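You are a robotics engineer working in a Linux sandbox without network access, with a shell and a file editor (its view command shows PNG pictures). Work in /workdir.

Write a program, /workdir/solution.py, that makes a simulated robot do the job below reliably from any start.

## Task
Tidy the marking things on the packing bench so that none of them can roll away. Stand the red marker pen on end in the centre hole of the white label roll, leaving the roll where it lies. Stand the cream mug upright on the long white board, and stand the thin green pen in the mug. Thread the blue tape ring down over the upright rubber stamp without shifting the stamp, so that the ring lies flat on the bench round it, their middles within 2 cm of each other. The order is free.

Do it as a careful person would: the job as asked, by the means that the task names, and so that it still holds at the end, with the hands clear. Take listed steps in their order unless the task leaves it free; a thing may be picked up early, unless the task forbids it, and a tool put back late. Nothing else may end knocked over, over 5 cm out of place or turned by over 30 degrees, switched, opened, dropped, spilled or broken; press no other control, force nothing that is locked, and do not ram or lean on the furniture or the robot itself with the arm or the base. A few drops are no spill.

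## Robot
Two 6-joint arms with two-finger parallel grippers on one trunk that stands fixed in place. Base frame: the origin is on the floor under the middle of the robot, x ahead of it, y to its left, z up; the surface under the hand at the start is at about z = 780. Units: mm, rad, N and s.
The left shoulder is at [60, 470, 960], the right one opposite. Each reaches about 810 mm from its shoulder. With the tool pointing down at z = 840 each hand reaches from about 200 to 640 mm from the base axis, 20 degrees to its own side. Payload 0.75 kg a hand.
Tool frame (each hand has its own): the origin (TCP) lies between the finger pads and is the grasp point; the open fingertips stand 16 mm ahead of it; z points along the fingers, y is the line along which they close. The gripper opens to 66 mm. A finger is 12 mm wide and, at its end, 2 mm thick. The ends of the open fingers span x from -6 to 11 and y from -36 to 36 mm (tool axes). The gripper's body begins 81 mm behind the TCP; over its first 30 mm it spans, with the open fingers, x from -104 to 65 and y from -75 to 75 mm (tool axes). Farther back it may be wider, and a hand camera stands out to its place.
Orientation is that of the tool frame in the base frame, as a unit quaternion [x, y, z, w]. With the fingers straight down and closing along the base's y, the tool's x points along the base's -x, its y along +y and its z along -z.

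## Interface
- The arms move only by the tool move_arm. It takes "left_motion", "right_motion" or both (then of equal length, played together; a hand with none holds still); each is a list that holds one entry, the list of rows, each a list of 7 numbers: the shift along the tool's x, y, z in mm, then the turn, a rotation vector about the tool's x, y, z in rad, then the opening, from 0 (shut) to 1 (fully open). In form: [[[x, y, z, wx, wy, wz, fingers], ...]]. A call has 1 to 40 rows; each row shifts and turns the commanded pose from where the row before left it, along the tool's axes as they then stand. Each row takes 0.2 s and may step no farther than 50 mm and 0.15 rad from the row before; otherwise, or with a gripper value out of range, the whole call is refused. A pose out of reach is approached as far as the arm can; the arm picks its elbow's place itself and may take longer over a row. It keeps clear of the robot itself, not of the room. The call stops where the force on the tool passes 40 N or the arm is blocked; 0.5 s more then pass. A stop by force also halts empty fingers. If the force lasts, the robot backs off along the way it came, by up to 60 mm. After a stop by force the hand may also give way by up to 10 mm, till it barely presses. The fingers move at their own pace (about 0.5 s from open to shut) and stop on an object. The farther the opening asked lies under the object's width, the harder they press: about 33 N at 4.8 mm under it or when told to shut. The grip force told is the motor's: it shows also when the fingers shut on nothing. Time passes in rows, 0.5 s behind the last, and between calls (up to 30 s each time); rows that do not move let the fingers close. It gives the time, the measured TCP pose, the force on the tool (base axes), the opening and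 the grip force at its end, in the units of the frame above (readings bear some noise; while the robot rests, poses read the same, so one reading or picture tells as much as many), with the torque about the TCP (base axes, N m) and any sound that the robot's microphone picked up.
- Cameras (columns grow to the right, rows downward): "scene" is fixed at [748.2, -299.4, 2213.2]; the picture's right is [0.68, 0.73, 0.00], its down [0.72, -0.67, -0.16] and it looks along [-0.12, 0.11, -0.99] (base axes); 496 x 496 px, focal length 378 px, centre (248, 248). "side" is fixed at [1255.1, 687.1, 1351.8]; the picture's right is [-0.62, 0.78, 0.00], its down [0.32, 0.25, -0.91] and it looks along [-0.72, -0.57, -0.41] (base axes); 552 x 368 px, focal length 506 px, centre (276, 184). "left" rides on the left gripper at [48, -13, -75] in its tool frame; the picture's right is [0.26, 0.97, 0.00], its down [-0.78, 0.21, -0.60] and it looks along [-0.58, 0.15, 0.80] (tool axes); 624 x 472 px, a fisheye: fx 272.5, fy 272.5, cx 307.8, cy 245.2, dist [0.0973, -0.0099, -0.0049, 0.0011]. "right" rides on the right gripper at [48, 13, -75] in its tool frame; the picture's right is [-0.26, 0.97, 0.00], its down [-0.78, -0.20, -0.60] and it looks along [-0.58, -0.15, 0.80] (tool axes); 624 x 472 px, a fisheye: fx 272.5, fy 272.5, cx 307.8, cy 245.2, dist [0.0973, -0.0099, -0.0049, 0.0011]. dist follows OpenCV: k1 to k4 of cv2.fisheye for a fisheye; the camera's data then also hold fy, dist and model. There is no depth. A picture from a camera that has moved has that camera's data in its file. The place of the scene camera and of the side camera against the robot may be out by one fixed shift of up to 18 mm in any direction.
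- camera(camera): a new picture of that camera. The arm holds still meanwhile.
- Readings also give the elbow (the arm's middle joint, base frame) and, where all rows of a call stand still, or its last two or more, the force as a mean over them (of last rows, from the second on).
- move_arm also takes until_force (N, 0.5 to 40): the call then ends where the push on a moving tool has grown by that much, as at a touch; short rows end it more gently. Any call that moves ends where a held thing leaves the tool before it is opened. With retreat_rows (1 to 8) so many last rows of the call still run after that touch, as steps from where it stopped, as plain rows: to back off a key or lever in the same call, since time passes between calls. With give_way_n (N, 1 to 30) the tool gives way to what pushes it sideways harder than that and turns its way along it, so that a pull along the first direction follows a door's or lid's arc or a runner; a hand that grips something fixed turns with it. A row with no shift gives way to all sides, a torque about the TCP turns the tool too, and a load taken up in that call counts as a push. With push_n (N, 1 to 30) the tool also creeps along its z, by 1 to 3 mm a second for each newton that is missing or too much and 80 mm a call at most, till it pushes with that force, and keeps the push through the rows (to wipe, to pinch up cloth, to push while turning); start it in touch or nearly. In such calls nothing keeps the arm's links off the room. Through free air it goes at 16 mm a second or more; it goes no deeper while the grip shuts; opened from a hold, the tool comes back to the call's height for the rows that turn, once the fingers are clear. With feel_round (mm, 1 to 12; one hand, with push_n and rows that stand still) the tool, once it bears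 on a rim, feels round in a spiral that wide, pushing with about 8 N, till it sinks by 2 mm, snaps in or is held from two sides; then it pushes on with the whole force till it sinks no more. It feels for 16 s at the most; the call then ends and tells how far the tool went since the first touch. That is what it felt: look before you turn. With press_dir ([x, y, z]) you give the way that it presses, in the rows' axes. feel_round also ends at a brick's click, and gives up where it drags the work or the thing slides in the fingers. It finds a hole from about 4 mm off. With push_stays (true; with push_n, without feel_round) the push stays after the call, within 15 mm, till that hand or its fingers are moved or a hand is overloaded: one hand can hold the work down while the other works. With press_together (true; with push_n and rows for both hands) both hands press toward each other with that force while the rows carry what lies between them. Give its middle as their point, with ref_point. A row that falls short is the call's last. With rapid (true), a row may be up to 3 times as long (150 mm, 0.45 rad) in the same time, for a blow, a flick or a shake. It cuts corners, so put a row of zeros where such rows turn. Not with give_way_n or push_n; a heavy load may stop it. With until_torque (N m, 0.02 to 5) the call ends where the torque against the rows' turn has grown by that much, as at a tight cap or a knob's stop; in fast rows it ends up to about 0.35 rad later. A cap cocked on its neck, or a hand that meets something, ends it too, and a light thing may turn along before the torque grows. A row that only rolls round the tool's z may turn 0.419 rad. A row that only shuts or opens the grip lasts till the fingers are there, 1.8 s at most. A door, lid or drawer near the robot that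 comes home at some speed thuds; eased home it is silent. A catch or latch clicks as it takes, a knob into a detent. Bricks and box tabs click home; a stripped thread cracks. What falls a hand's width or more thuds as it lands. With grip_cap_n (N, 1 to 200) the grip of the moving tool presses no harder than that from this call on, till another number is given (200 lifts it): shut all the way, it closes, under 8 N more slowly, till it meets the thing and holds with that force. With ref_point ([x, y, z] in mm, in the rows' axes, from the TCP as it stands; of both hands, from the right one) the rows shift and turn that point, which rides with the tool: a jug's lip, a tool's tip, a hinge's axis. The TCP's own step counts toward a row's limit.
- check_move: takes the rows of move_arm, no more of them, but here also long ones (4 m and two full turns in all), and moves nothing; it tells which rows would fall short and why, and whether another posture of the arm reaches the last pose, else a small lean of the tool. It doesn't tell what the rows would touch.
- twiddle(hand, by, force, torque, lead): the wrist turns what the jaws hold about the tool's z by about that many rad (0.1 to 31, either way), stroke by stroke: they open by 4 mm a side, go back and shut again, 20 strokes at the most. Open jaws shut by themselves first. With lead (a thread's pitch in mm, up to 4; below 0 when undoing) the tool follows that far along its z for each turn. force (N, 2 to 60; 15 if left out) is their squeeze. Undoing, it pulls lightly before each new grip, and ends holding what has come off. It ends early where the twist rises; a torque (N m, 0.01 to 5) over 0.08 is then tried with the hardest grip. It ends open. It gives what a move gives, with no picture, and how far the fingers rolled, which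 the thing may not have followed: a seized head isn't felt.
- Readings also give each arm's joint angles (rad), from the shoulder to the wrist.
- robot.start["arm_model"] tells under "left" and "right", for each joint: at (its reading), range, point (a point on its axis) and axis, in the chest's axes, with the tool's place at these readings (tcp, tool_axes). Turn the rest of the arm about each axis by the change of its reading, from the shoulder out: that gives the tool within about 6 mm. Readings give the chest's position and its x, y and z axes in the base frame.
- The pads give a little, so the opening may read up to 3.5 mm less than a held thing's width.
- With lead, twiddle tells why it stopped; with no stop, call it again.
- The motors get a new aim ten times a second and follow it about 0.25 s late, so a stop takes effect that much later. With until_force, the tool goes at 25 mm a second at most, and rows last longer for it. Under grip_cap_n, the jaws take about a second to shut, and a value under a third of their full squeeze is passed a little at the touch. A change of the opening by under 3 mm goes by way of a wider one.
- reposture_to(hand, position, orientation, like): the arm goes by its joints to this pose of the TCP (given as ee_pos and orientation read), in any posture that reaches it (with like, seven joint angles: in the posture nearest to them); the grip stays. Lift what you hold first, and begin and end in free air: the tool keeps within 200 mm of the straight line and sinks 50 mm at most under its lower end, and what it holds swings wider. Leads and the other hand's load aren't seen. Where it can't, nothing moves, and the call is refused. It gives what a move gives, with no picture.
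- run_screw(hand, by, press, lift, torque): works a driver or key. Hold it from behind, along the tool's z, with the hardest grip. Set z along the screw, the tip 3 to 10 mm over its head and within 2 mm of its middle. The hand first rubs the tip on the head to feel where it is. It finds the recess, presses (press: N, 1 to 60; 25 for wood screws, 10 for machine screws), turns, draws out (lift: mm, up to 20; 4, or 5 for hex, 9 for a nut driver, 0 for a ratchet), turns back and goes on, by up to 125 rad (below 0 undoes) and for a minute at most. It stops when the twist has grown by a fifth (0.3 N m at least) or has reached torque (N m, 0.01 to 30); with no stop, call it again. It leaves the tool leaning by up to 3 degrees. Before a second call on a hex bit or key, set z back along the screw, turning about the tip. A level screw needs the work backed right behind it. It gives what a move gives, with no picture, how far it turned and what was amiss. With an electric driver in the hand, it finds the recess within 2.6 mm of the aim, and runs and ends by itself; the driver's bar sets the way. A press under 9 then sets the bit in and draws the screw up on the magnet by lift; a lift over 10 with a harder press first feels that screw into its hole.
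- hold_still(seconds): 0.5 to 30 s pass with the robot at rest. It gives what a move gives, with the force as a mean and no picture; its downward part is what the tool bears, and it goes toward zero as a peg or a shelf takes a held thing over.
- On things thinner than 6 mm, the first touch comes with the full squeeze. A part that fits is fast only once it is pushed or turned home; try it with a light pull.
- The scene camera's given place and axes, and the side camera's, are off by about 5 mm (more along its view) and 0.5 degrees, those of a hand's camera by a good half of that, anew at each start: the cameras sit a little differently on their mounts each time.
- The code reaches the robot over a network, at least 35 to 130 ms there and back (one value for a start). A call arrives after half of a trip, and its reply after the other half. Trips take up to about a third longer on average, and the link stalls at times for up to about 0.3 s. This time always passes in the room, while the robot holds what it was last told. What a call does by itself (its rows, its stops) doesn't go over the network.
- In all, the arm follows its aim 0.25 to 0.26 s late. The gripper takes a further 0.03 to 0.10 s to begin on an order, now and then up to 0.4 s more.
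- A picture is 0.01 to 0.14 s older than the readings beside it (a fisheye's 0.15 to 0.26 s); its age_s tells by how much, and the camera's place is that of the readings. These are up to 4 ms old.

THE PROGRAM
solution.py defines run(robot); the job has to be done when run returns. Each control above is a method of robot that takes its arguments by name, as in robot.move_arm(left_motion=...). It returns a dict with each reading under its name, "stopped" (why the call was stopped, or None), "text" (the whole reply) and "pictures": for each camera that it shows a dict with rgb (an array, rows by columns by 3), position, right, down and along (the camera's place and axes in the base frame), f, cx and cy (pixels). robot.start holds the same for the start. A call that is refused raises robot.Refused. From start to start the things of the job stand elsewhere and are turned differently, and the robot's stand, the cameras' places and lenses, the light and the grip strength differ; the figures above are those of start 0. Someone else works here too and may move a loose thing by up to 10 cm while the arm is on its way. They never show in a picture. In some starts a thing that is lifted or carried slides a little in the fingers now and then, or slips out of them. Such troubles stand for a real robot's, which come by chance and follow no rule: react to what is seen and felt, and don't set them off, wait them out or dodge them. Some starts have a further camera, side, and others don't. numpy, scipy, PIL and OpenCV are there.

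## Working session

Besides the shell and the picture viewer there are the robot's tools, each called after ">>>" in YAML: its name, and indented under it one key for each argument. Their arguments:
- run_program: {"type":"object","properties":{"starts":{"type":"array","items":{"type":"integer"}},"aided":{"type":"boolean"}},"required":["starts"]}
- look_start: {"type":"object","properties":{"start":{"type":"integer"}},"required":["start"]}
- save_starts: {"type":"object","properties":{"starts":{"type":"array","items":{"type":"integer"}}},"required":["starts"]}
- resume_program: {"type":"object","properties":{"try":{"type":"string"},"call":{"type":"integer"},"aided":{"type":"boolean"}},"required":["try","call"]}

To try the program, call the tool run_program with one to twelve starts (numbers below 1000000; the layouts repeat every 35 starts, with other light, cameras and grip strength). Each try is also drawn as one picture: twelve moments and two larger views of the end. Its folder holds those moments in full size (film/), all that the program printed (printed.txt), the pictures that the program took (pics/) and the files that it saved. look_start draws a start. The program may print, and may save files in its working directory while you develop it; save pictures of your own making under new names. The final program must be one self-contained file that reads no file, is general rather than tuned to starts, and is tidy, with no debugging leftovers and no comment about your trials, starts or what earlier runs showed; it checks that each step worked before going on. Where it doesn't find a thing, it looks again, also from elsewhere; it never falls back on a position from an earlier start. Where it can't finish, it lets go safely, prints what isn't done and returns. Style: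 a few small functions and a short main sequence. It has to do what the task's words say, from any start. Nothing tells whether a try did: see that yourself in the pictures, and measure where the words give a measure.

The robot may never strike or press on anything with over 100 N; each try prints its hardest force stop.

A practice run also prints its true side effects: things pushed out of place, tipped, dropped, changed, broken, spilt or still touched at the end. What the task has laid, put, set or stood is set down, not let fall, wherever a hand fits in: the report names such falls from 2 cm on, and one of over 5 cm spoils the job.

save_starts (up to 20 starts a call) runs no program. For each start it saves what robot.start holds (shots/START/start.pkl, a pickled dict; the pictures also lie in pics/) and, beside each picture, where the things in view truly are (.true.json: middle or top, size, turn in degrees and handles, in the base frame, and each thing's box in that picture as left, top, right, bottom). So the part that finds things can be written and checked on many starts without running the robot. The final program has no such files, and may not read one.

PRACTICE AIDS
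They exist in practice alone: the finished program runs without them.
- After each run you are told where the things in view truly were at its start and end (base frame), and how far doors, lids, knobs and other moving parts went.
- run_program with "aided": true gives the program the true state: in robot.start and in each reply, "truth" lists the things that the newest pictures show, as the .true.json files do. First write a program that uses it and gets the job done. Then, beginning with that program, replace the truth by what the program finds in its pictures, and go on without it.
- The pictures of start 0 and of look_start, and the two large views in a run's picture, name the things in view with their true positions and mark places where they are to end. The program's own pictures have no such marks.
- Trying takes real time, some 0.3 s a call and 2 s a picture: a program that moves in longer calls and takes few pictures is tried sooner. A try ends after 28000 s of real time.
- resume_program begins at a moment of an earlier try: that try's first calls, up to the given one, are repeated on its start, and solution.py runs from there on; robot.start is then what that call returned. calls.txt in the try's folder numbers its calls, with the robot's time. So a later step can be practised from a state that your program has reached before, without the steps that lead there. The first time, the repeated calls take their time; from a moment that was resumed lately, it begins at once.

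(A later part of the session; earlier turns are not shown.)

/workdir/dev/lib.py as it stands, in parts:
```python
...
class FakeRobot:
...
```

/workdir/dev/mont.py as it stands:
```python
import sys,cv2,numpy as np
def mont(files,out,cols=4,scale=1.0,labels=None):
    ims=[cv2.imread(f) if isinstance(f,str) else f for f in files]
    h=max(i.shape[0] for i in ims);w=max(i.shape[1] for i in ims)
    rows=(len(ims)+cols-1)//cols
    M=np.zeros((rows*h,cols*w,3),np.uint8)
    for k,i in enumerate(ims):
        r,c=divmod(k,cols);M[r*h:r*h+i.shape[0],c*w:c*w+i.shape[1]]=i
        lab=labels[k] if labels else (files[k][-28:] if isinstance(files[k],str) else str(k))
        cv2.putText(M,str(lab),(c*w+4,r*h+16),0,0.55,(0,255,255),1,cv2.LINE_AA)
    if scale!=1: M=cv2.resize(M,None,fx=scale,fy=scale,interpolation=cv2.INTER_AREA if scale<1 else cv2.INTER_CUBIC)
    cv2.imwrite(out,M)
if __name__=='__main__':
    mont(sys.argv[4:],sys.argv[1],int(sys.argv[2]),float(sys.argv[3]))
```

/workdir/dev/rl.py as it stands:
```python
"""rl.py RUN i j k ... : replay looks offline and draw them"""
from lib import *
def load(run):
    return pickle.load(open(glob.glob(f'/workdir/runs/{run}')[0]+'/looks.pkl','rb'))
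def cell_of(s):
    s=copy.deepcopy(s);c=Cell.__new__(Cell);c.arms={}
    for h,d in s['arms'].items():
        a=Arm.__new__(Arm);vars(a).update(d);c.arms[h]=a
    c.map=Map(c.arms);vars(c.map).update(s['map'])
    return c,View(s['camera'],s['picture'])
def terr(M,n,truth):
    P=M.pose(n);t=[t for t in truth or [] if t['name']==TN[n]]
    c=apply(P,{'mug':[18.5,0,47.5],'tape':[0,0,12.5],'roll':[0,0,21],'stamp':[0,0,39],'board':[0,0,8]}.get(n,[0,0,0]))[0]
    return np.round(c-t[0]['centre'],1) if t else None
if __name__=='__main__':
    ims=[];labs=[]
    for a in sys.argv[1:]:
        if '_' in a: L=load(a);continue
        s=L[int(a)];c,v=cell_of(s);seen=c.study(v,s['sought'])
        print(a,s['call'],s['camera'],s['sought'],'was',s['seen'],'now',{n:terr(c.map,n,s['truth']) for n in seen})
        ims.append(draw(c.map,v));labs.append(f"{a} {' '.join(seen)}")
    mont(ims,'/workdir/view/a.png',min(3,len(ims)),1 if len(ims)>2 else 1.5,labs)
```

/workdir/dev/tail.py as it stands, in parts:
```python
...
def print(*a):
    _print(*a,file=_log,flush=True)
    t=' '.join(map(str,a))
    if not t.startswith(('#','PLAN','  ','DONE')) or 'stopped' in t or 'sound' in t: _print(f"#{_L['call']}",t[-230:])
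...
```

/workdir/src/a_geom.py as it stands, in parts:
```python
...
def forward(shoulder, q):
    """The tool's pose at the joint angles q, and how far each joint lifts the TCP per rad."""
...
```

>>> run_program:
  starts: [2,9,17,19]
  aided: true

```text
start 2: the program ran to its end; ended at 240 s after 110 calls; force stops 0; side effects: none; picture: runs/011_start2/film.png
truly, at the start (base frame, mm): marker pen middle [327.0, 142.0, 789.0], turned 166.0 degrees; large label roll middle [410.0, 50.0, 801.0], turned -90.0 degrees; mug middle [281.0, 295.0, 827.0], turned 121.0 degrees; stop board middle [714.0, 101.0, 789.0], turned 157.0 degrees; pen middle [279.0, 21.0, 785.0], turned -161.0 degrees; masking tape middle [256.0, -171.0, 792.0], turned -146.0 degrees; packing bench top top [550.0, -440.0, 780.0], turned -90.0 degrees; rubber stamp middle [429.0, -149.0, 819.0], turned -90.0 degrees; backing paper strip middle [485.0, 0.0, 780.0], its own corners [[457.0, 82.0, 780.0], [484.0, -86.0, 781.0], [513.0, -82.0, 781.0], [487.0, 86.0, 780.0]], 100% lying open
truly, at the end (base frame, mm): marker pen middle [409.0, 52.0, 847.0], turned -108.0 degrees; large label roll middle [410.0, 50.0, 801.0], turned -90.0 degrees; mug middle [734.0, 149.0, 845.0], turned -104.0 degrees; stop board middle [714.0, 101.0, 789.0], turned 157.0 degrees; pen middle [732.0, 157.0, 863.0], turned 9.0 degrees; masking tape middle [427.0, -149.0, 792.0], turned -145.0 degrees; packing bench top top [550.0, -440.0, 780.0], turned -90.0 degrees
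truly, parts that move: bulb box flap turns from 0 (shut) to 150 (open) degrees: 0 at the start, 0 to 0 on the way, 0 at the end; bulb box flap turns from 0 (shut) to 150 (open) degrees: 0 at the start, 0 to 0 on the way, 0 at the end; bulb box flap turns from 0 (shut) to 150 (open) degrees: 0 at the start, 0 to 0 on the way, 0 at the end
picks  mug pen tape marker

start 9: the program ran to its end; ended at 362 s after 175 calls; force stops 8, the hardest at 46 N; side effects: stamp tipped; stamp was pushed out of place; picture: runs/011_start9/film.png
truly, at the start (base frame, mm): marker pen middle [339.0, 114.0, 789.0], turned -87.0 degrees; large label roll middle [410.0, 100.0, 801.0], turned -90.0 degrees; mug middle [275.0, 420.0, 827.0], turned 167.0 degrees; stop board middle [732.0, 127.0, 789.0], turned 150.0 degrees; pen middle [255.0, -4.0, 785.0], turned 87.0 degrees; masking tape middle [304.0, -269.0, 792.0], turned 167.0 degrees; packing bench top top [550.0, -390.0, 780.0], turned -90.0 degrees; rubber stamp middle [414.0, -161.0, 819.0], turned -90.0 degrees; backing paper strip middle [485.0, 50.0, 780.0], its own corners [[457.0, 132.0, 780.0], [484.0, -36.0, 781.0], [513.0, -32.0, 781.0], [487.0, 136.0, 780.0]], 100% lying open
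truly, at the end (base frame, mm): marker pen middle [309.0, -3.0, 789.0], turned -90.0 degrees; large label roll middle [410.0, 100.0, 801.0], turned -90.0 degrees; mug middle [719.0, 82.0, 844.0], turned -94.0 degrees; stop board middle [732.0, 127.0, 789.0], turned 150.0 degrees; pen middle [255.0, -4.0, 785.0], turned 87.0 degrees; masking tape middle [304.0, -269.0, 792.0], turned 167.0 degrees; packing bench top top [550.0, -390.0, 780.0], turned -90.0 degrees
truly, parts that move: bulb box flap turns from 0 (shut) to 150 (open) degrees: 0 at the start, 0 to 0 on the way, 0 at the end; bulb box flap turns from 0 (shut) to 150 (open) degrees: 0 at the start, 0 to 0 on the way, 0 at the end; bulb box flap turns from 0 (shut) to 150 (open) degrees: 0 at the start, 0 to 0 on the way, 0 at the end; bulb box flap turns from 0 (shut) to 150 (open) degrees: 0 at the start, 0 to 0 on the way, 0 at the end; bulb box flap turns from 0 (shut) to 150 (open) degrees: 0 at the start, 0 to 0 on the way, 0 at the end; bulb box flap turns from 0 (shut) to 150 (open) degrees: 0 at the start, 0 to 0 on the way, 0 at the end; bulb box flap turns from 0 (shut) to 150 (open) degrees: 0 at the start, 0 to 0 on the way, 0 at the end; bulb box flap turns from 0 (shut) to 150 (open) degrees: 0 at the start, 0 to 0 on the way, 0 at the end
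ose is now the measured one 
#69 While trying to stand the marker in the roll: the right arm stopped in row 4 (right hand): the force on the tool passed its limit at 43 N (the readings are from after the stop); the commanded pose is now the measured one
#69 While trying to stand the marker in the roll: row 1 steps farther than a row can; nothing moved
#70 ravel n=33 p=[363.4, -158.5, 801.0] F=[-1.2, 0.8, 2.9] w=31.3 gf=0.1 stopped in row 5 (right hand): the force on the tool passed its limit at 46 N (the readings are from after the stop); the commanded pose is now the measured one 
#70 While trying to stand the pen in the mug: the right arm stopped in row 5 (right hand): the force on the tool passed its limit at 46 N (the readings are from after the stop); the commanded pose is now the measured one
#70 While trying to stand the pen in the mug: row 1 steps farther than a row can; nothing moved
#71 travel n=16 p=[378.2, -148.8, 800.7] F=[6.6, 7.7, 1.7] w=32.4 gf=0.0 stopped in row 3 (right hand): the force on the tool passed its limit at 40 N (the readings are from after the stop); the commanded pose is now the measured one 
#71 While trying to stand the pen in the mug: the right arm stopped in row 3 (right hand): the force on the tool passed its limit at 40 N (the readings are from after the stop); the commanded pose is now the measured one
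#71 While trying to thread the tape ring over the stamp: row 1 steps farther than a row can; nothing moved
#76 ravel n=9 p=[369.6, -148.4, 830.7] F=[-9.2, -8.5, 3.4] w=32.4 gf=0.1 stopped in row 4 (right hand): the force on the tool passed its limit at 42 N (the readings are from after the stop); the commanded pose is now the measured one 
#76 While trying to thread the tape ring over the stamp: the right arm stopped in row 4 (right hand): the force on the tool passed its limit at 42 N (the readings are from after the stop); the commanded pose is now the measured one
#76 While trying to thread the tape ring over the stamp: row 1 steps farther than a row can; nothing moved
#132 While trying to stand the marker in the roll: the marker is not in the hand
#166 While trying to stand the marker in the roll: the marker is never where it was seen
#166 Not done: stand the pen in the mug
#166 Not done: thread the tape ring over the stamp
#166 Not done: stand the marker in the roll
picks  mug pen pen pen tape tape tape tape tape marker marker marker pen pen pen tape tape tape marker marker marker marker marker marker marker marker

start 17: the program ran to its end; ended at 281 s after 124 calls; force stops 1, the hardest at 40 N; side effects: none; picture: runs/011_start17/film.png
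truly, at the start (base frame, mm): marker pen middle [245.0, 282.0, 789.0], turned 130.0 degrees; large label roll middle [409.0, 44.0, 801.0], turned 1.0 degrees; mug middle [413.0, 417.0, 827.0], turned -24.0 degrees; stop board middle [729.0, 132.0, 789.0], turned -14.0 degrees; pen middle [280.0, 46.0, 785.0], turned 154.0 degrees; masking tape middle [295.0, -271.0, 792.0], turned -111.0 degrees; packing bench top top [550.0, -390.0, 780.0], turned -90.0 degrees; rubber stamp middle [452.0, -187.0, 819.0], turned -90.0 degrees; backing paper strip middle [485.0, 50.0, 780.0], its own corners [[457.0, 132.0, 780.0], [484.0, -36.0, 781.0], [513.0, -32.0, 781.0], [487.0, 136.0, 780.0]], 100% lying open
truly, at the end (base frame, mm): marker pen middle [408.0, 44.0, 847.0], turned 24.0 degrees; large label roll middle [409.0, 44.0, 801.0], turned 1.0 degrees; mug middle [750.0, 237.0, 845.0], turned -89.0 degrees; stop board middle [729.0, 132.0, 789.0], turned -14.0 degrees; pen middle [731.0, 268.0, 872.0], turned 139.0 degrees; masking tape middle [451.0, -186.0, 792.0], turned -106.0 degrees; packing bench top top [550.0, -390.0, 780.0], turned -90.0 degrees
truly, parts that move: bulb box flap turns from 0 (shut) to 150 (open) degrees: 0 at the start, 0 to 0 on the way, 0 at the end; bulb box flap turns from 0 (shut) to 150 (open) degrees: 0 at the start, 0 to 0 on the way, 0 at the end; bulb box flap turns from 0 (shut) to 150 (open) degrees: 0 at the start, 0 to 0 on the way, 0 at the end
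#33 ick/grip n=2 p=[247.5, 74.4, 798.5] F=[-2.2, 3.4, -1.3] w=22.0 gf=0.0 stopped in row 1 (left hand): the force on the tool passed its limit at 40 N (the readings are from after the stop); the commanded pose is now the measured one 
picks  mug pen tape marker marker

start 19: the program ran to its end; ended at 245 s after 121 calls; force stops 8, the hardest at 40 N; side effects: none; picture: runs/011_start19/film.png
truly, at the start (base frame, mm): marker pen middle [363.0, 156.0, 789.0], turned 71.0 degrees; large label roll middle [460.0, 150.0, 801.0], turned -90.0 degrees; mug middle [391.0, 484.0, 827.0], turned -69.0 degrees; stop board middle [724.0, 139.0, 788.0], turned 147.0 degrees; pen middle [301.0, 17.0, 785.0], turned -170.0 degrees; masking tape middle [354.0, -251.0, 792.0], turned -86.0 degrees; packing bench top top [600.0, -340.0, 780.0], turned -90.0 degrees; rubber stamp middle [386.0, -131.0, 819.0], turned -90.0 degrees; backing paper strip middle [535.0, 100.0, 780.0], its own corners [[507.0, 182.0, 780.0], [534.0, 14.0, 781.0], [563.0, 18.0, 781.0], [537.0, 186.0, 780.0]], 100% lying open
truly, at the end (base frame, mm): marker pen middle [459.0, 146.0, 847.0], turned 41.0 degrees; large label roll middle [460.0, 150.0, 801.0], turned -90.0 degrees; mug middle [677.0, 52.0, 843.0], turned -131.0 degrees; stop board middle [724.0, 139.0, 788.0], turned 147.0 degrees; pen middle [680.0, 62.0, 862.0], turned -12.0 degrees; masking tape middle [387.0, -130.0, 792.0], turned -75.0 degrees; packing bench top top [600.0, -340.0, 780.0], turned -90.0 degrees; paper scrap middle [519.0, -718.0, 780.0], turned -90.0 degrees
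truly, parts that move: bulb box flap turns from 0 (shut) to 150 (open) degrees: 0 at the start, 0 to 0 on the way, 0 at the end; bulb box flap turns from 0 (shut) to 150 (open) degrees: 0 at the start, 0 to 0 on the way, 0 at the end; bulb box flap turns from 0 (shut) to 150 (open) degrees: 0 at the start, 0 to 0 on the way, 0 at the end; bulb box flap turns from 0 (shut) to 150 (open) degrees: 0 at the start, 0 to 0 on the way, 0 at the end
#18 move n=11 p=[667.0, 104.6, 912.1] F=[-16.2, 12.6, -1.7] w=3.7 gf=32.5 stopped in row 7 (left hand): the force on the tool passed its limit at 40 N (the readings are from after the stop); the commanded pose is now the measured one 
#19 move n=11 p=[669.0, 106.0, 915.5] F=[-16.5, 13.6, -0.7] w=3.7 gf=33.2 stopped in row 7 (left hand): the force on the tool passed its limit at 40 N (the readings are from after the stop); the commanded pose is now the measured one 
#20 move n=11 p=[668.0, 107.1, 918.4] F=[-16.9, 14.2, -0.3] w=3.7 gf=32.7 stopped in row 7 (left hand): the force on the tool passed its limit at 40 N (the readings are from after the stop); the commanded pose is now the measured one 
#21 move n=10 p=[666.2, 105.4, 918.0] F=[-17.0, 14.8, -0.6] w=3.7 gf=33.2 stopped in row 7 (left hand): the force on the tool passed its limit at 40 N (the readings are from after the stop); the commanded pose is now the measured one 
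#21 While trying to stand the mug on the board: the left arm stopped in row 7 (left hand): the force on the tool passed its limit at 40 N (the readings are from after the stop); the commanded pose is now the measured one
#23 r/travel n=16 p=[655.6, 98.7, 940.8] F=[-9.3, 8.9, 0.3] w=3.7 gf=33.1 stopped in row 5 (left hand): the force on the tool passed its limit at 40 N (the readings are from after the stop); the commanded pose is now the measured one 
#24 ravel n=17 p=[657.5, 99.7, 943.9] F=[-17.2, 14.0, -2.3] w=3.7 gf=33.3 stopped in row 5 (left hand): the force on the tool passed its limit at 40 N (the readings are from after the stop); the commanded pose is now the measured one 
#25 r/travel n=17 p=[656.1, 99.3, 947.7] F=[1.0, -0.9, 0.8] w=3.7 gf=32.6 stopped in row 5 (left hand): the force on the tool passed its limit at 40 N (the readings are from after the stop); the commanded pose is now the measured one 
#26 r/travel n=17 p=[648.7, 94.5, 950.9] F=[1.8, -1.3, 0.7] w=3.7 gf=33.1 stopped in row 6 (left hand): the force on the tool passed its limit at 40 N (the readings are from after the stop); the commanded pose is now the measured one 
picks  mug pen tape marker
```

```bash
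cd /workdir && python3 dev/log.py 011_start9 0 70 | cut -c1-190
```

```text
#0 LOOK0 scene ['tape', 'roll', 'stamp', 'marker', 'mug', 'board', 'pen'] fNone mug q0.97 [13.1 -3.9 0.5] tilt 0/0|board q1.0 [10. -6.6 -1.] tilt 0/0
#0 LOOK1 left ['tape', 'roll', 'stamp', 'marker', 'mug', 'board', 'pen'] f1.0 mug q0.81 [3.6 -6.6 0.6] tilt 0/0|board q0.97 [3.6 -7.7 -1.] tilt 0/0
#0 LOOK2 right ['tape', 'roll', 'stamp', 'marker', 'mug', 'board', 'pen'] f1.0 board q0.99 [5.6 -4.3 -1.] tilt 0/0MISSED ['mug']
#1 r look_at/use/park/travel p[289,-164,1207] F[15,19,17] w=65.9 ['right hand out of reach, approached as far as the arm can: row 7 (row 7: joint 5 at its end (1 is at the shoulder); short b
#2 l prepare/insp/travel p[320,440,1053] F[13,-1,5] w=65.9 
#3 LOOK3 left ['mug'] f1.0 mug q0.77 [3. -1.6 0.6] tilt 0/0 
PLAN left board 4.04 lean -60 [0.33 0.32 2.21 -0.86 1.41 2.62] grip [-36. 2. 100.] -> [713. 119. 896.] -60 [-0.56 1. 0.83 0.75 0.38 -0.87] 1.0s
PLAN none right board 0.0s
#4 r approach/use/park/travel p[287,-165,1209] F[11,14,11] w=65.9 ['right hand out of reach, approached as far as the arm can: row 1 (row 1: joint 5 at its end (1 is at the shoulder); short 
#5 l pick/approach/travel p[339,448,946] F[1,0,5] w=35.9 
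#6 LOOK4 left [] f0.7 mug q1.0 [2.8 -1.8 0.7] tilt 0/0|board q0.92 [4.9 -3.1 -1.] tilt 0/0
#7 l approach/settle/move p[332,406,917] F[2,3,6] w=35.9  miss [0.3 0.4 0.4]
#8 LOOK5 left [] f0.67 mug q0.99 [2.9 -1.3 0.8] tilt 0/0|board q0.97 [5. -3. -0.9] tilt 0/0
#9 l approach/settle/move p[332,405,916] F[7,3,-4] w=35.9  miss [0.5 -1.1 0.4]
#10 l pick/approach/move p[332,405,884] F[2,2,6] w=35.9  miss [-0.4 -0.7 0.2]
#11 LOOK6 left [] fNone mug q0.93 [2.4 -0.9 0.8] tilt 0/0|board q0.96 [5.2 -2.8 -0.9] tilt 0/0 
#12 l pick/grip p[331,405,884] F[-2,0,7] w=6.2 
#13 l pick/move p[330,407,903] F[-1,-1,-13] w=5.1  miss [-0.6 0.8 -5.2]
#14 LOOK7 left [] fNone mug* q0.87 [3.4 4.4 0.3] tilt 2/3|board q0.92 [5.8 -2.9 -0.9] tilt 0/0 
PLAN left board 2.66 lean -61 [0.33 0.28 2.18 -0.84 1.48 2.49] grip [-37. 2. 100.] -> [723. 135. 896.] -58 [-0.53 1.01 0.78 0.58 0.42 -0.71] 0.0s
#15 l place/lower/travel p[723,141,919] F[4,-2,3] w=4.3 
#16 LOOK8 left [] f0.58 mug* q0.79 [-11.5 -0.9 2.9] tilt 2/4|board q1.0 [5.7 -2.9 -0.9] tilt 0/0 
#17 l place/lower/move p[724,137,917] F[2,0,3] w=4.3  miss [0.2 -1.6 0.6]
#18 LOOK9 left [] f0.68 mug* q0.8 [-11.4 -0.7 1.9] tilt 2/4|board q1.0 [5.6 -2.8 -0.9] tilt 0/0 
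#19 l place/lower/move p[726,139,897] F[-18,12,7] w=4.3  miss [1. 0.8 8.8]
#20 LOOK10 left [] fNone mug* q0.9 [-8.9 -1. 0.8] tilt 3/1|board q1.0 [5.5 -2.8 -0.9] tilt 0/0 
#21 l place/let_go/grip p[726,138,892] F[-5,2,5] w=28.1 
#22 l place/let_go/move p[721,140,918] F[-25,15,-2] w=28.1  miss [-3.7 2.2 -24.2]
#23 r look_at/use/park/travel p[529,-162,926] F[4,3,6] w=65.9 
#24 l insp/travel p[615,157,1040] F[3,-2,7] w=28.1 
#25 LOOK11 left [] f0.98 mug q0.84 [3.6 -3.6 1.1] tilt 2/0|board q0.98 [3.8 -3.6 -0.9] tilt 0/0 
DONE? mug True
#26 r look_at/use/park/travel p[456,-231,797] F[20,8,-1] w=65.9 STOP@11
While trying to stand the pen in the mug: the right arm STOP@11
DONE? pen False
#27 l look_at/use/park/travel p[264,557,1045] F[11,4,4] w=28.1 
While trying to stand the pen in the mug: row 1 steps farther than a row can; nothing moved
DONE? pen False
#28 r prepare/insp/travel p[587,-194,819] F[-6,-2,2] w=65.9 ['right hand out of reach, approached as far as the arm can: row 5 (row 5: joint 2 at its end (1 is at the shoulder); short by 13.
#29 LOOK12 right ['pen'] f1.0 MISSED ['pen']
#30 LOOK13 right ['pen'] f1.0 MISSED ['pen']
#31 LOOK14 scene ['pen'] fNone mug q0.65 [3.4 -4. 0.9] tilt 2/0|pen q1.0 [2.6 -4.1 0.] tilt 90/0 
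#32 r prepare/insp/travel p[597,-240,802] F[-20,-8,2] w=65.6 STOP@7
While trying to stand the pen in the mug: row 2 steps farther than a row can; nothing moved
DONE? pen False
#33 r prepare/insp/travel p[602,-131,842] F[-11,-8,1] w=65.6 ['right hand out of reach, approached as far as the arm can: row 12 (row 12: joint 2 at its end (1 is at the shoulder); short by 
#34 LOOK15 right ['tape'] f1.0 MISSED ['tape']
#35 LOOK16 right ['tape'] f1.0 MISSED ['tape']
#36 LOOK17 scene ['tape'] fNone tape q0.74 [4.4 -2.2 0.5] tilt 0/0
#37 r prepare/insp/travel p[602,-131,842] F[-7,-5,4] w=65.6 ['right hand out of reach, approached as far as the arm can: row 1 (row 1: joint 2 at its end (1 is at the shoulder); short by 9.0
#38 LOOK18 right ['tape'] f1.0 MISSED ['tape']
PLAN none left stamp 0.0s
PLAN right stamp 1.15 lean 0 [0.68 0.25 2.21 0. 0.67 -0.63] grip [-0. -3. 21.] -> [417. -160. 801.] 0 [0.71 0.63 1.54 0. 0.98 -0.86] 2.7s
#39 r pick/approach/travel p[602,-131,844] F[-7,-3,3] w=30.5 ['right hand out of reach, approached as far as the arm can: row 1 (row 1: joint 2 at its end (1 is at the shoulder); short by 8.
#40 LOOK19 right [] f1.0 
#41 r pick/approach/move p[241,-455,846] F[10,8,-5] w=30.5 ["right hand out of reach, approached as far as the arm can: row 28 (row 28: the arm would meet the robot's body; short by 23.0 mm 
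#42 r prepare/insp/travel p[464,-355,847] F[-12,-7,3] w=30.5 
#43 LOOK20 right ['tape'] f1.0 MISSED ['tape']
#44 LOOK21 right ['tape'] f1.0 MISSED ['tape']
#45 LOOK22 scene ['tape'] fNone tape q0.74 [4.2 -2. 0.5] tilt 0/0
#46 r prepare/insp/travel p[558,-283,799] F[-18,-9,6] w=30.5 
#47 LOOK23 right ['tape'] f0.75 MISSED ['tape']
PLAN none left stamp 0.0s
PLAN right stamp 1.16 lean 0 [0.68 0.26 2.21 0. 0.67 -0.54] grip [-2. 2. 21.] -> [417. -160. 801.] 0 [0.71 0.63 1.54 0. 0.98 -0.86] 2.6s
#48 r pick/approach/travel p[566,-287,799] F[-2,-2,2] w=30.5 STOP@5
While trying to thread the tape ring over the stamp: the right arm STOP@5
DONE? tape False
While trying to thread the tape ring over the stamp: row 2 steps farther than a row can; nothing moved
DONE? tape False
#49 r prepare/insp/travel p[565,-285,805] F[-18,-6,2] w=30.5 
#50 LOOK24 right ['tape'] f0.9 MISSED ['tape']
#51 LOOK25 right ['tape'] f0.88 MISSED ['tape']
#52 LOOK26 scene ['tape'] fNone tape q0.99 [3.8 -1.4 0.5] tilt 0/0
#53 r prepare/insp/travel p[630,-334,850] F[-27,-7,-1] w=30.5 ['right hand out of reach, approached as far as the arm can: row 5 (row 5: the arm is stretched; short by 31.0 mm and 0.105 rad)
#54 LOOK27 right ['tape'] f1.0 MISSED ['tape']
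PLAN none left stamp 0.0s
PLAN right stamp 1.15 lean 0 [0.69 0.25 2.22 0. 0.67 -1.06] grip [2. -2. 21.] -> [417. -159. 801.] 0 [0.72 0.63 1.53 0. 0.98 -0.86] 2.6s
#55 r pick/approach/travel p[624,-332,847] F[-5,-1,1] w=30.5 ['right hand out of reach, approached as far as the arm can: row 2 (row 2: joint 2 at its end (1 is at the shoulder); short by 9.
#56 LOOK28 right [] f1.0 
#57 r pick/approach/move p[536,-222,835] F[26,12,-3] w=30.5 ['right hand out of reach, approached as far as the arm can: row 8 (row 8: the arm is stretched; short by 23.0 mm and 0.052 rad)']
#58 r pick/approach/move p[540,-219,852] F[-8,-4,-2] w=30.5 ['right hand out of reach, approached as far as the arm can: row 1 (row 1: joint 2 at its end (1 is at the shoulder); short by 19.
#59 r prepare/insp/travel p[492,-219,876] F[14,8,-5] w=30.5 ['right hand out of reach, approached as far as the arm can: row 3 (row 3: joint 5 at its end (1 is at the shoulder); short by 19.
#60 LOOK29 right ['tape'] f1.0 tape q0.95 [1.8 -2.5 0.5] tilt 0/0
PLAN none left stamp 0.0s
PLAN right stamp 1.16 lean 0 [0.69 0.25 2.22 0. 0.67 -1.06] grip [2. -2. 21.] -> [417. -159. 801.] 0 [0.72 0.63 1.54 0. 0.98 -0.86] 2.6s
#61 r pick/approach/travel p[486,-226,883] F[19,12,-3] w=30.5 ['right hand out of reach, approached as far as the arm can: row 2 (row 2: joint 5 at its end (1 is at the shoulder); short by 1
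#62 LOOK30 right [] f0.97 tape q0.95 [2.8 -2.2 0.5] tilt 0/0
#63 r approach/settle/move p[295,-354,1031] F[14,8,-2] w=30.5 ['right hand out of reach, approached as far as the arm can: row 14 (row 14: joint 5 at its end (1 is at the shoulder); short by
#64 r approach/settle/move p[282,-262,994] F[14,8,1] w=30.5  miss [-21. 3.8 159.8]
#65 r approach/settle/move p[428,-114,961] F[-14,-7,3] w=30.5  miss [124.3 152.2 124.]
#66 r approach/settle/move p[402,-152,803] F[-12,-5,16] w=29.2  miss [98.1 114.5 -31.7]
#67 LOOK31 right [] f0.73 
#68 r pick/approach/move p[360,-169,803] F[-9,-8,1] w=30.5 STOP@9
While trying to thread the tape ring over the stamp: the right arm STOP@9
DONE? tape False
While trying to stand the marker in the roll: row 1 steps farther than a row can; nothing moved
DONE? marker False
#69 r prepare/insp/travel p[362,-164,801] F[-4,-3,0] w=30.2 STOP@4
While trying to stand the marker in the roll: the right arm STOP@4
DONE? marker False
While trying to stand the marker in the roll: row 1 steps farther than a row can; nothing moved
DONE? marker False
#70 r prepare/insp/travel p[363,-158,801] F[-1,1,3] w=31.3 STOP@5
While trying to stand the pen in the mug: the right arm STOP@5
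DONE? pen False
While trying to stand the pen in the mug: row 1 steps farther than a row can; nothing moved
DONE? pen False
```

```bash
cd /workdir && python3 dev/log.py 011_start19 3 34 | cut -c1-190; grep -A1 -E "^#(1[0-9]) " runs/011_start19/log.txt | grep miss
```

```text
#3 LOOK3 left ['mug'] f1.0 mug q0.84 [0.7 -1.2 0.6] tilt 0/0 
PLAN left board 2.78 lean -60 [-0.47 0.27 2.32 1.03 1.29 -2.59] grip [-19. -30. 100.] -> [692. 137. 896.] -60 [-0.62 0.94 0.95 1.08 0.56 -1.32] 1.0s
PLAN none right board 0.0s
#4 l pick/approach/travel p[347,458,945] F[9,-7,-3] w=36.1 
#5 LOOK4 left [] f0.82 mug q1.0 [-1.6 -0.6 0.6] tilt 0/0 
#6 l approach/settle/move p[344,503,908] F[0,-3,6] w=36.1  miss [1.2 -0.7 0.1]
#7 LOOK5 left [] f0.85 mug q1.0 [-2.4 -0.3 0.6] tilt 0/0 
#8 l approach/settle/move p[344,504,908] F[10,-3,-4] w=36.1  miss [1.2 -0.7 1.1]
#9 l pick/approach/move p[341,506,876] F[4,-3,6] w=36.1  miss [-0.8 0.9 1.4]
#10 LOOK6 left [] fNone mug q0.99 [-4.2 0.5 0.6] tilt 0/0 
#11 l pick/grip p[341,506,876] F[3,-2,6] w=6.2 
#12 l pick/move p[339,506,894] F[-1,2,-14] w=5.1  miss [-3.1 0.4 -7.5]
#13 LOOK7 left [] f0.63 mug* q0.98 [-6.8 -6.3 1.8] tilt 3/4 
PLAN left board 0.7 lean -59 [-0.48 0.2 2.33 0.98 1.31 -2.55] grip [-15. -34. 101.] -> [664. 112. 897.] -63 [-0.69 0.91 1.04 1.26 0.59 -1.53] 0.0s
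#14 l place/lower/travel p[664,109,942] F[0,-1,2] w=3.7 
#15 LOOK8 left [] f0.87 mug* q0.84 [-33.3 3.4 17.5] tilt 7/16|board q0.98 [-1.7 3.2 -0.] tilt 0/0 
#16 l place/lower/move p[675,114,908] F[-12,8,3] w=3.7  miss [-1. 0. 0.3]
#17 LOOK9 left [] f0.95 mug* q0.91 [-15.8 6.2 20.4] tilt 10/9|board q0.99 [-2.1 3.6 -0.] tilt 0/0 
#18 l lower/settle/move p[667,105,912] F[-16,13,-2] w=3.7 STOP@7
#19 l lower/settle/move p[669,106,916] F[-16,14,-1] w=3.7 STOP@7
#20 l lower/settle/move p[668,107,918] F[-17,14,0] w=3.7 STOP@7
#21 l lower/settle/move p[666,105,918] F[-17,15,-1] w=3.7 STOP@7
While trying to stand the mug on the board: the left arm STOP@7
#22 l empty_hand/move p[667,102,942] F[2,-2,-8] w=3.7  miss [-0.4 -2.5 -19.1]
PLAN left None 3.2 lean -63 [-0.68 0.84 1.01 1.12 0.55 -1.5] grip [2. -42. 94.] -> [417. 36. 874.] -70 [-1.19 0.71 1.62 1.59 1.03 -2.35] 0.0s
#23 l empty_hand/place/lower/travel p[656,99,941] F[-9,9,0] w=3.7 STOP@5
#24 l empty_hand/place/lower/travel p[658,100,944] F[-17,14,-2] w=3.7 STOP@5
#25 l empty_hand/place/lower/travel p[656,99,948] F[1,-1,1] w=3.7 STOP@5
#26 l empty_hand/place/lower/travel p[649,94,951] F[2,-1,1] w=3.7 STOP@6
#27 l empty_hand p[651,95,909] F[-2,1,3] w=3.7 
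#28 l empty_hand/let_go/grip p[651,94,909] F[5,-5,2] w=27.7 
#29 l empty_hand/let_go/move p[651,93,950] F[2,-4,2] w=27.7  miss [-1.3 -0.8 -1.2]
#30 l insp/travel p[546,87,1030] F[6,-5,2] w=27.7 
#31 LOOK10 left [] f0.98 mug q0.92 [-13.8 5. 3.5] tilt 2/0|board q0.99 [-7. -0.4 -0.1] tilt 0/0 
DONE? mug True
#32 l prepare/insp/travel p[329,38,979] F[-3,4,2] w=27.7 
#33 LOOK11 left ['pen'] f0.97 pen q0.95 [-4.9 -0. -0.] tilt 90/0 
PLAN left mug 1.43 lean 10 [-0.94 0.87 1.11 -0.17 1.24 -1.06] grip [-9. 0. -51.] -> [662. 70. 926.] -87 [-0.73 0.97 1.1 2.17 0.68 -2.34] 0.8s
PLAN none right mug 0.2s
#34 l pick/approach/travel p[358,25,872] F[-16,21,-1] w=33.9 
     miss [-3.1  0.4 -7.5] [-12.   3.  21.] offs [ -3. -15.  -3.  -1.   9.  -3.] q [-0.48  0.2   2.33  0.98  1.31 -2.55]
     miss [-1.   0.   0.3] [-3.  4.  6.] offs [ -2. -25.   1.   9. -13. -23.] q [-0.65  0.89  0.99  1.05  0.53 -1.45]
```

```bash
cd /workdir && grep -E "^#(1|4) t" runs/011_start9/log.txt; cd dev; python3 - <<'E'
from lib import *
sh=np.array([60,470,960.])
for a,b in [([-0.48,0.2,2.33,0.98,1.31,-2.55],[-0.69,0.85,1.0,1.26,0.59,-1.53]),([0.33,0.28,2.18,-0.84,1.48,2.49],[-0.53,1.01,0.78,0.58,0.42,-0.71])]:
    T=[forward(sh,q)[0] for q in np.linspace(a,b,9)]
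    print([round(np.degrees(np.arccos(min(1,t[2,:3]@T[0][2,:3])))) for t in T])
print(FakeRobot(9).start['right_joint angles'])
E
cd ..; python3 dev/log.py 011_start2 3 26 | cut -c1-190;python3 dev/log.py 011_start17 3 50 | cut -c1-190
```

```text
#1 t=25.2 r look_at/use/park/travel n=23 p=[289.3, -164.0, 1207.2] F=[14.6, 19.0, 16.9] w=65.9 gf=0.0  ['right hand out of reach, approached as far as the arm can: row 7 (row 7: joint 5 at its end (1 is at the shoulder); short by 43.0 mm and 0.0 rad)']
#4 t=31.6 r approach/use/park/travel n=16 p=[286.8, -165.1, 1209.3] F=[11.1, 13.9, 11.4] w=65.9 gf=0.2  ['right hand out of reach, approached as far as the arm can: row 1 (row 1: joint 5 at its end (1 is at the shoulder); short by 8.0 mm and 0.017 rad)']
[0, 4, 7, 9, 9, 9, 7, 6, 9]
[0, 21, 38, 50, 53, 49, 38, 22, 4]
[1.1, 0.613, 0.0, 0.658, 0.002, 1.883, 1.098]
#3 LOOK3 left ['mug'] f1.0 mug q0.96 [2.3 -0.6 0.8] tilt 0/0|board q0.98 [6.9 1.9 -1.] tilt 0/0
PLAN left board 3.38 lean -60 [-0.21 0.43 2. -0.91 1.43 2.51] grip [-34. -11. 100.] -> [747. 221. 895.] -60 [-0.44 0.96 0.9 0.94 0.43 -1.1] 0.9s
PLAN none right board 0.0s
#4 l pick/approach/travel p[348,284,945] F[3,0,6] w=35.9 
#5 LOOK4 left [] f0.75 mug q1.0 [-2.4 -0.4 1.] tilt 0/0
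#6 l approach/settle/move p[318,255,910] F[7,0,2] w=35.9  miss [0.1 2.1 -1.8]
#7 LOOK5 left [] f0.75 mug q1.0 [-2.5 0.5 1.1] tilt 0/0
#8 l pick/approach/move p[318,254,881] F[2,1,6] w=35.9  miss [0.6 -0.5 2.3]
#9 LOOK6 left [] f0.62 mug q1.0 [-3.1 1.2 1.1] tilt 0/0
#10 l pick/grip p[318,254,880] F[6,1,6] w=3.8 
#11 l pick/move p[318,254,900] F[0,0,-13] w=3.8  miss [-0.7 1.1 -6.9]
#12 LOOK7 left [] f0.6 mug* q0.95 [-0.9 4.7 0.2] tilt 2/3
PLAN left board 1.44 lean -59 [-0.22 0.36 2.02 -0.91 1.44 2.39] grip [-34. -14. 103.] -> [731. 210. 899.] -60 [-0.47 0.91 0.99 1.02 0.42 -1.23] 0.0s
#13 l place/lower/travel p[730,199,935] F[4,-3,4] w=3.6 
#14 LOOK8 left [] f0.73 mug* q0.9 [-11.4 8.2 0.3] tilt 1/2 
#15 LOOK9 scene [] fNone board q1.0 [0.7 5.3 -1.] tilt 0/0MISSED ['mug']
#16 l place/lower/move p[731,197,927] F[1,-2,2] w=3.6  miss [-0.2 -1.3 -1.]
#17 LOOK10 left [] f0.73 mug* q0.93 [-10.2 7.2 0.6] tilt 0/2 
#18 l place/lower/move p[731,199,906] F[0,-1,6] w=3.6  miss [0.3 0.9 5.2]
#19 LOOK11 left [] f0.73 mug* q0.94 [-10.5 7.1 0.2] tilt 2/0 
#20 l place/let_go/grip p[731,199,904] F[-6,2,5] w=27.5 
#21 l place/let_go/move p[733,198,948] F[-7,3,2] w=27.5  miss [1.4 -1.8 -4.]
#22 l insp/travel p[619,198,1038] F[2,0,1] w=27.5 
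#23 LOOK12 left [] f0.95 mug q0.93 [-7.8 8.7 -0.5] tilt 2/0|board q0.86 [0.1 4.5 -1.] tilt 0/0 
DONE? mug True
#24 l prepare/insp/travel p[316,31,980] F[2,-2,5] w=27.5 
#25 LOOK13 left ['pen'] f0.95 mug q0.87 [-6.9 7.3 -0.2] tilt 2/0|pen q0.96 [1.4 0.1 -0.2] tilt 90/0 
PLAN left mug 1.35 lean 15 [-0.93 0.79 1.27 -0.27 1.17 -1.15] grip [-8. 0. -44.] -> [718. 175. 917.] -82 [-0.55 0.93 1.14 2.14 0.57 -2.31] 0.1s
PLAN none right mug 0.1s
#26 l pick/approach/travel p[329,30,880] F[3,-3,7] w=33.6 
#3 LOOK3 left ['mug'] f1.0 mug q0.93 [8. -0.5 0.7] tilt 0/0|board q1.0 [2.4 -2.8 -1.] tilt 0/0 
PLAN left board 2.49 lean -55 [-0.63 0.24 2.27 1.03 1.2 -2.48] grip [-36. 2. 99.] -> [751. 283. 895.] -55 [-0.35 0.91 0.96 0.74 0.46 -0.9] 0.8s
PLAN none right board 0.0s
#4 l pick/approach/travel p[342,412,945] F[2,-1,7] w=36.0 
#5 LOOK4 left [] f0.8 mug q0.92 [5.7 -1.4 0.7] tilt 0/0 
#6 l approach/settle/move p[353,449,909] F[1,-3,7] w=36.0  miss [-0.9 -2.8 -0.5]
#7 LOOK5 left [] f0.82 mug q0.92 [4. -1.1 0.8] tilt 0/0 
#8 l pick/approach/move p[354,453,876] F[2,-2,7] w=36.0  miss [0.2 -0. -0.8]
#9 LOOK6 left [] f0.68 mug q0.93 [3.9 -0.7 0.8] tilt 0/0 
#10 l pick/grip p[354,453,876] F[2,-2,6] w=5.0 
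#11 l pick/move p[354,455,894] F[1,1,-15] w=5.0  miss [-0.4 1.9 -6.3]
#12 LOOK7 left [] fNone mug* q0.94 [3.6 -0.8 0.5] tilt 2/2 
PLAN left board 1.13 lean -53 [-0.59 0.18 2.27 0.92 1.28 -2.38] grip [-35. 2. 99.] -> [747. 284. 895.] -55 [-0.34 0.89 1. 0.69 0.41 -0.77] 0.0s
#13 l place/lower/travel p[746,309,920] F[5,-2,4] w=5.0 
#14 LOOK8 left [] fNone mug* q0.89 [-2.1 -5.4 -1.7] tilt 2/3 
#15 LOOK9 scene [] fNone board q1.0 [-1.3 -1.1 -1.] tilt 0/0MISSED ['mug']
#16 l place/lower/move p[752,310,915] F[4,-4,3] w=5.0  miss [1.1 0. -0.8]
#17 LOOK10 left [] fNone mug* q0.92 [-1.7 -5.7 -2.4] tilt 0/2 
#18 l place/lower/move p[753,312,893] F[4,-2,6] w=4.8  miss [0.9 0. 3.9]
#19 LOOK11 left [] fNone mug* q0.91 [-2.9 -5.7 -2.] tilt 1/2 
#20 l place/let_go/grip p[753,312,893] F[4,-3,5] w=27.8 
#21 l place/let_go/move p[753,309,936] F[11,-5,3] w=27.8  miss [1.2 -1. -5.3]
#22 l insp/travel p[625,268,1031] F[12,-5,7] w=27.8 
#23 LOOK12 left [] f0.98 mug q0.94 [0.1 -3.1 -0.5] tilt 1/0|board q0.95 [-1.5 -2.8 -1.] tilt 0/0 
DONE? mug True
#24 l prepare/insp/travel p[319,57,981] F[-9,12,-2] w=27.8 
#25 LOOK13 left ['pen'] f1.0 mug q0.77 [0.2 -3.9 -0.3] tilt 1/0|pen q0.98 [0.8 -0.9 -0.1] tilt 90/0 
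PLAN left mug 1.94 lean -10 [-1.2 0.5 1.81 0.18 0.71 -0.87] grip [-10. 0. 45.] -> [738. 264. 918.] 86 [-0.11 0.99 1.07 -1.97 0.81 -0.94] 1.4s
PLAN none right mug 0.2s
#26 l pick/approach/travel p[235,78,879] F[7,-18,-2] w=33.8 
#27 LOOK14 left [] f1.0 pen q0.87 [0.8 -0.7 -0.1] tilt 90/0 
#28 l approach/settle/move p[244,73,831] F[1,-4,6] w=33.8  miss [-0.3 -0.6 3.1]
#29 LOOK15 left [] f1.0 pen q0.85 [0.5 -0.4 -0.2] tilt 90/0 
#30 l pick/approach/move p[246,73,798] F[0,-2,16] w=34.2  miss [0.5 -0.6 4.2]
#31 l pick/approach/move p[246,73,798] F[-3,1,24] w=34.6  miss [-0. -0.2 4.1]
#32 LOOK16 left [] f1.0 
#33 l pick/grip p[248,74,798] F[-2,3,-1] w=22.0 STOP@1
#34 l pick/grip p[247,74,799] F[-1,1,0] w=8.0 
#35 l pick/move p[246,76,810] F[0,3,-10] w=8.0  miss [-0.8 2.1 -13.9]
#36 LOOK17 left [] f0.63 MISSED ['pen']
PLAN left mug 0.48 lean -6 [-1.16 0.47 1.8 0.07 0.79 -0.84] grip [-14. -2. 44.] -> [734. 265. 917.] 86 [-0.1 0.98 1.1 -1.98 0.82 -0.93] 0.0s
#37 l place/lower/travel p[742,290,1052] F[4,0,5] w=8.0 
#38 LOOK18 left [] fNone mug q0.78 [0.9 -3.6 -0.3] tilt 1/0 MISSED ['pen']
#39 l place/lower/move p[744,294,1037] F[2,-1,5] w=8.0  miss [-0.6 0.2 -0.4]
#40 LOOK19 left [] fNone mug q0.82 [0.5 -3.4 -0.1] tilt 1/0 MISSED ['pen']
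#41 l place/lower/move p[747,296,977] F[4,0,5] w=8.0  miss [1.2 0.2 -0.8]
#42 LOOK20 left [] fNone MISSED ['pen']
#43 l place/lower/move p[748,296,932] F[2,0,6] w=8.0  miss [0.4 -1.2 3.]
#44 LOOK21 left [] fNone MISSED ['pen']
#45 l place/let_go/grip p[747,296,926] F[-4,0,5] w=32.0 
#46 l place/let_go/move p[745,293,953] F[14,-2,0] w=32.0  miss [-1.5 -1.7 -14.4]
#47 l insp/travel p[632,300,1082] F[5,0,8] w=32.0 
#48 LOOK22 left [] f0.98 mug q0.92 [1. -5.5 0.8] tilt 1/0|pen q0.7 [-1.6 -0.5 0.7] tilt 9/110 
DONE? pen True
#49 l look_at/use/park/travel p[269,553,1049] F[12,4,5] w=32.0 
#50 r prepare/insp/travel p[312,-234,985] F[-9,-10,-4] w=66.0 
```

```bash
cd /workdir && python3 dev/rl.py 011_start17 14 15 16 17 18 20; python3 - <<'E'
import pickle
L=pickle.load(open('/workdir/runs/011_start17/looks.pkl','rb'))
for i in range(13,21):
    print(i,[(t['centre'],t['yaw'],t['tilt'],t['foot_top_z']) for t in L[i]['truth'] if t['name']=='pen'])
E
```

```text
14 27 left [] was {'pen', 'roll', 'board', 'tape', 'marker'} now {'pen': array([ 0.8, -0.7, -0.1]), 'roll': array([-0. , -0.2, -0.1]), 'board': array([-1. , -3.3, -1. ]), 'tape': array([-2.5,  0.4,  0.6]), 'marker': array([ 1.6,  0.4, -0.3])}
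15 29 left [] was {'marker', 'roll', 'pen', 'board'} now {'pen': array([ 0.5, -0.4, -0.2]), 'marker': array([ 1.4,  1.3, -0.4]), 'roll': array([-0.2,  0.1, -0.2]), 'board': array([-1.1, -3.2, -1. ])}
16 32 left [] was {'roll', 'board'} now {'roll': array([ 0.1, -0.1, -0.1]), 'board': array([-0.9, -3.3, -1. ])}
17 36 left [] was {'marker', 'roll', 'board', 'tape'} now {'marker': array([ 1.7,  1.2, -0.4]), 'roll': array([ 0.3, -0.3, -0.1]), 'board': array([-0.6, -3.4, -1. ]), 'tape': array([-2.4,  0.1,  0.6])}
18 38 left [] was {'stamp', 'mug', 'roll', 'tape'} now {'stamp': None, 'mug': array([ 0.9, -3.6, -0.3]), 'roll': array([ 0.1, -0.1, -0.2]), 'tape': array([-3. ,  0.4,  0.6])}
20 42 left [] was {'stamp', 'roll', 'tape'} now {'stamp': None, 'roll': array([-0.3,  0.3, -0.2]), 'tape': array([-3.3,  0.5,  0.6])}
13 [([280.0, 46.0, 785.0], 154.0, 0, [780.0, 790.0])]
14 [([280.0, 46.0, 785.0], 154.0, 0, [780.0, 790.0])]
15 [([280.0, 46.0, 785.0], 154.0, 0, [780.0, 790.0])]
16 [([280.0, 46.0, 785.0], 154.0, 0, [780.0, 790.0])]
17 [([281.0, 50.0, 796.0], 154.0, 1, [791.0, 802.0])]
18 [([742.0, 254.0, 995.0], 140.0, 96, [924.0, 1067.0])]
19 [([743.0, 258.0, 980.0], 139.0, 96, [909.0, 1051.0])]
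20 [([744.0, 258.0, 920.0], 135.0, 96, [849.0, 991.0])]
```

View /workdir/view/a.png

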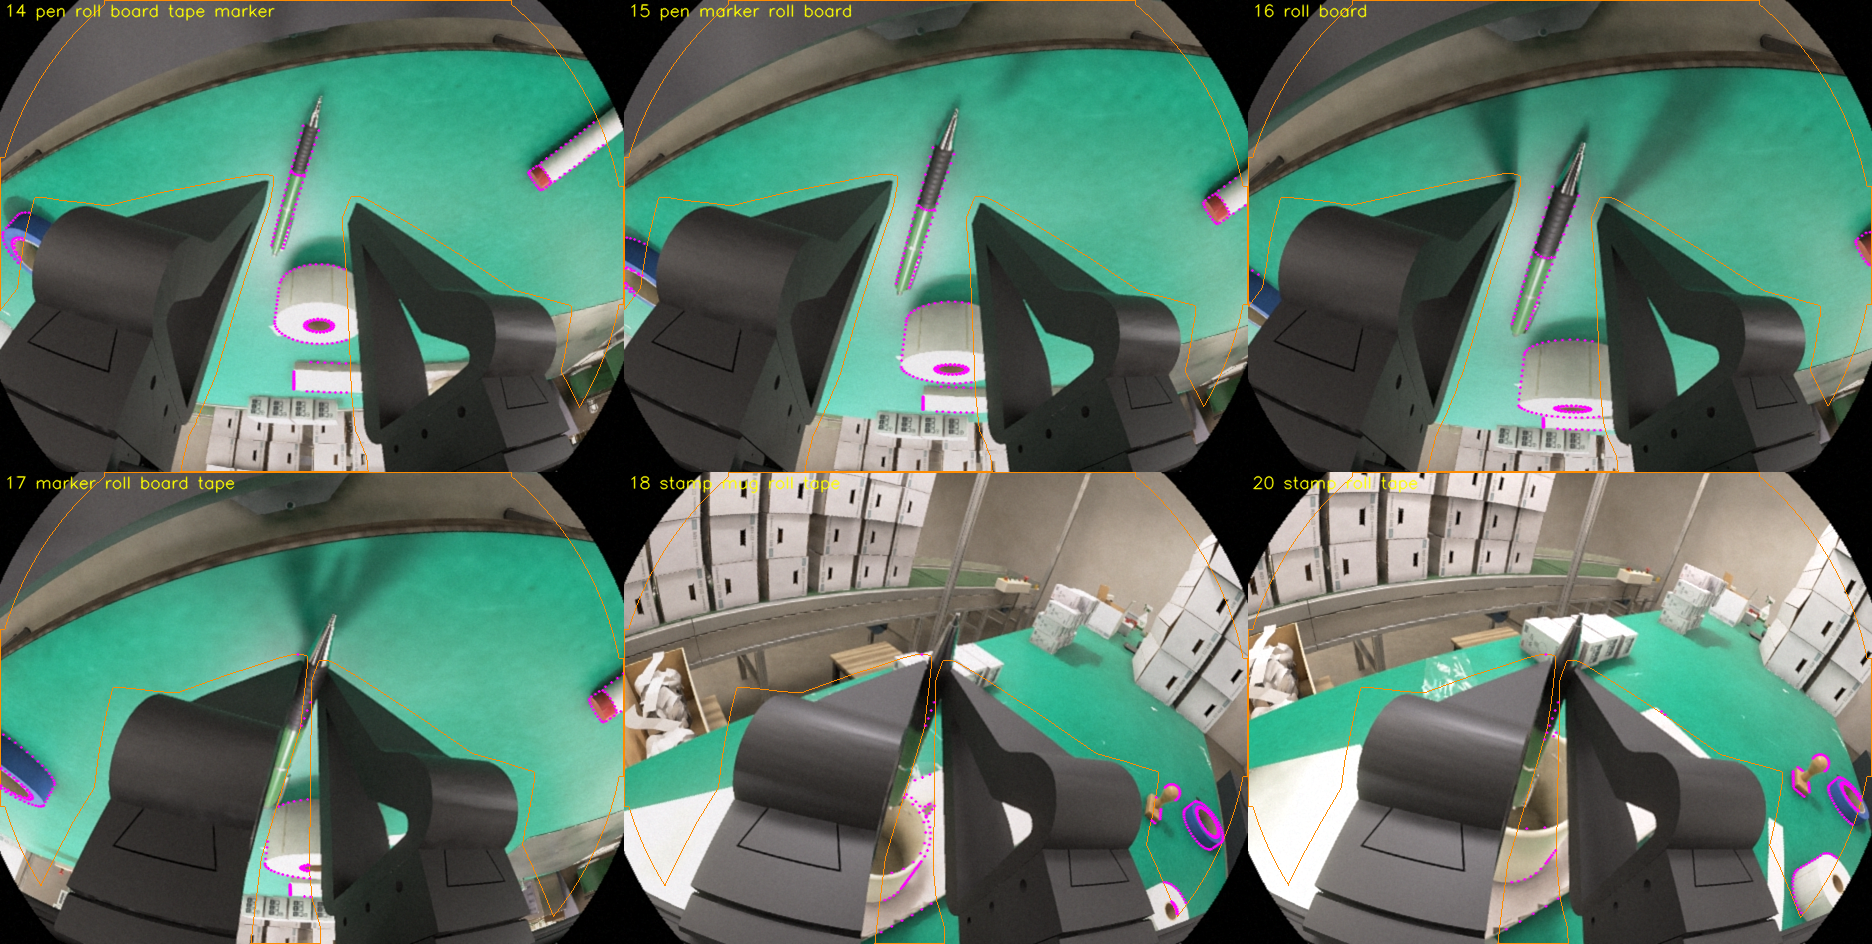

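```bash
cd /workdir && python3 dev/rl.py 011_start19 6 7 8 9 011_start9 7 8; python3 - <<'E'
import pickle
for r in ('19','9'):
  L=pickle.load(open(f'/workdir/runs/011_start{r}/looks.pkl','rb'))
  for i in range(6,11):
    print(i,L[i]['arms']['left']['pose'][:3,3].round(),[(t['centre'],t['yaw'],t['tilt'],t['foot_top_z']) for t in L[i]['truth'] if t['name']=='mug'])
E
```

```text
6 10 left [] was {'mug'} now {'mug': array([-4.2,  0.5,  0.6])}
7 13 left [] was {'mug'} now {'mug': array([-6.8, -6.3,  1.8])}
8 15 left [] was {'board', 'mug'} now {'board': array([-1.7,  3.2, -0. ]), 'mug': array([-33.3,   3.4,  17.5])}
9 17 left [] was {'board', 'mug'} now {'board': array([-2.1,  3.6, -0. ]), 'mug': array([-15.8,   6.2,  20.4])}
7 14 left [] was {'roll', 'mug', 'marker', 'board'} now {'roll': array([ 4.5, -2.5, -0.3]), 'mug': array([3.4, 4.4, 0.3]), 'marker': array([ 5.7, -0.5, -0.3]), 'board': array([ 5.8, -2.9, -0.9])}
8 16 left [] was {'board', 'mug'} now {'board': array([ 5.7, -2.9, -0.9]), 'mug': array([-11.5,  -0.9,   2.9])}
6 [341. 506. 876.] [([391.0, 484.0, 827.0], -69.0, 0, [780.0, 875.0])]
7 [339. 506. 894.] [([390.0, 495.0, 841.0], -60.0, 4, [790.0, 893.0])]
8 [664. 109. 942.] [([678.0, 66.0, 875.0], -132.0, 16, [811.0, 938.0])]
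9 [675. 114. 908.] [([683.0, 63.0, 845.0], -132.0, 9, [788.0, 903.0])]
10 [ 546.   87. 1030.] [([677.0, 52.0, 843.0], -131.0, 0, [796.0, 891.0])]
6 [332. 405. 884.] [([275.0, 420.0, 827.0], 167.0, 0, [780.0, 875.0])]
7 [330. 407. 903.] [([276.0, 414.0, 844.0], 173.0, 3, [793.0, 895.0])]
8 [723. 141. 919.] [([719.0, 84.0, 866.0], -93.0, 4, [815.0, 917.0])]
9 [724. 137. 917.] [([718.0, 81.0, 862.0], -94.0, 4, [810.0, 914.0])]
10 [726. 139. 897.] [([719.0, 82.0, 845.0], -94.0, 1, [796.0, 893.0])]
```

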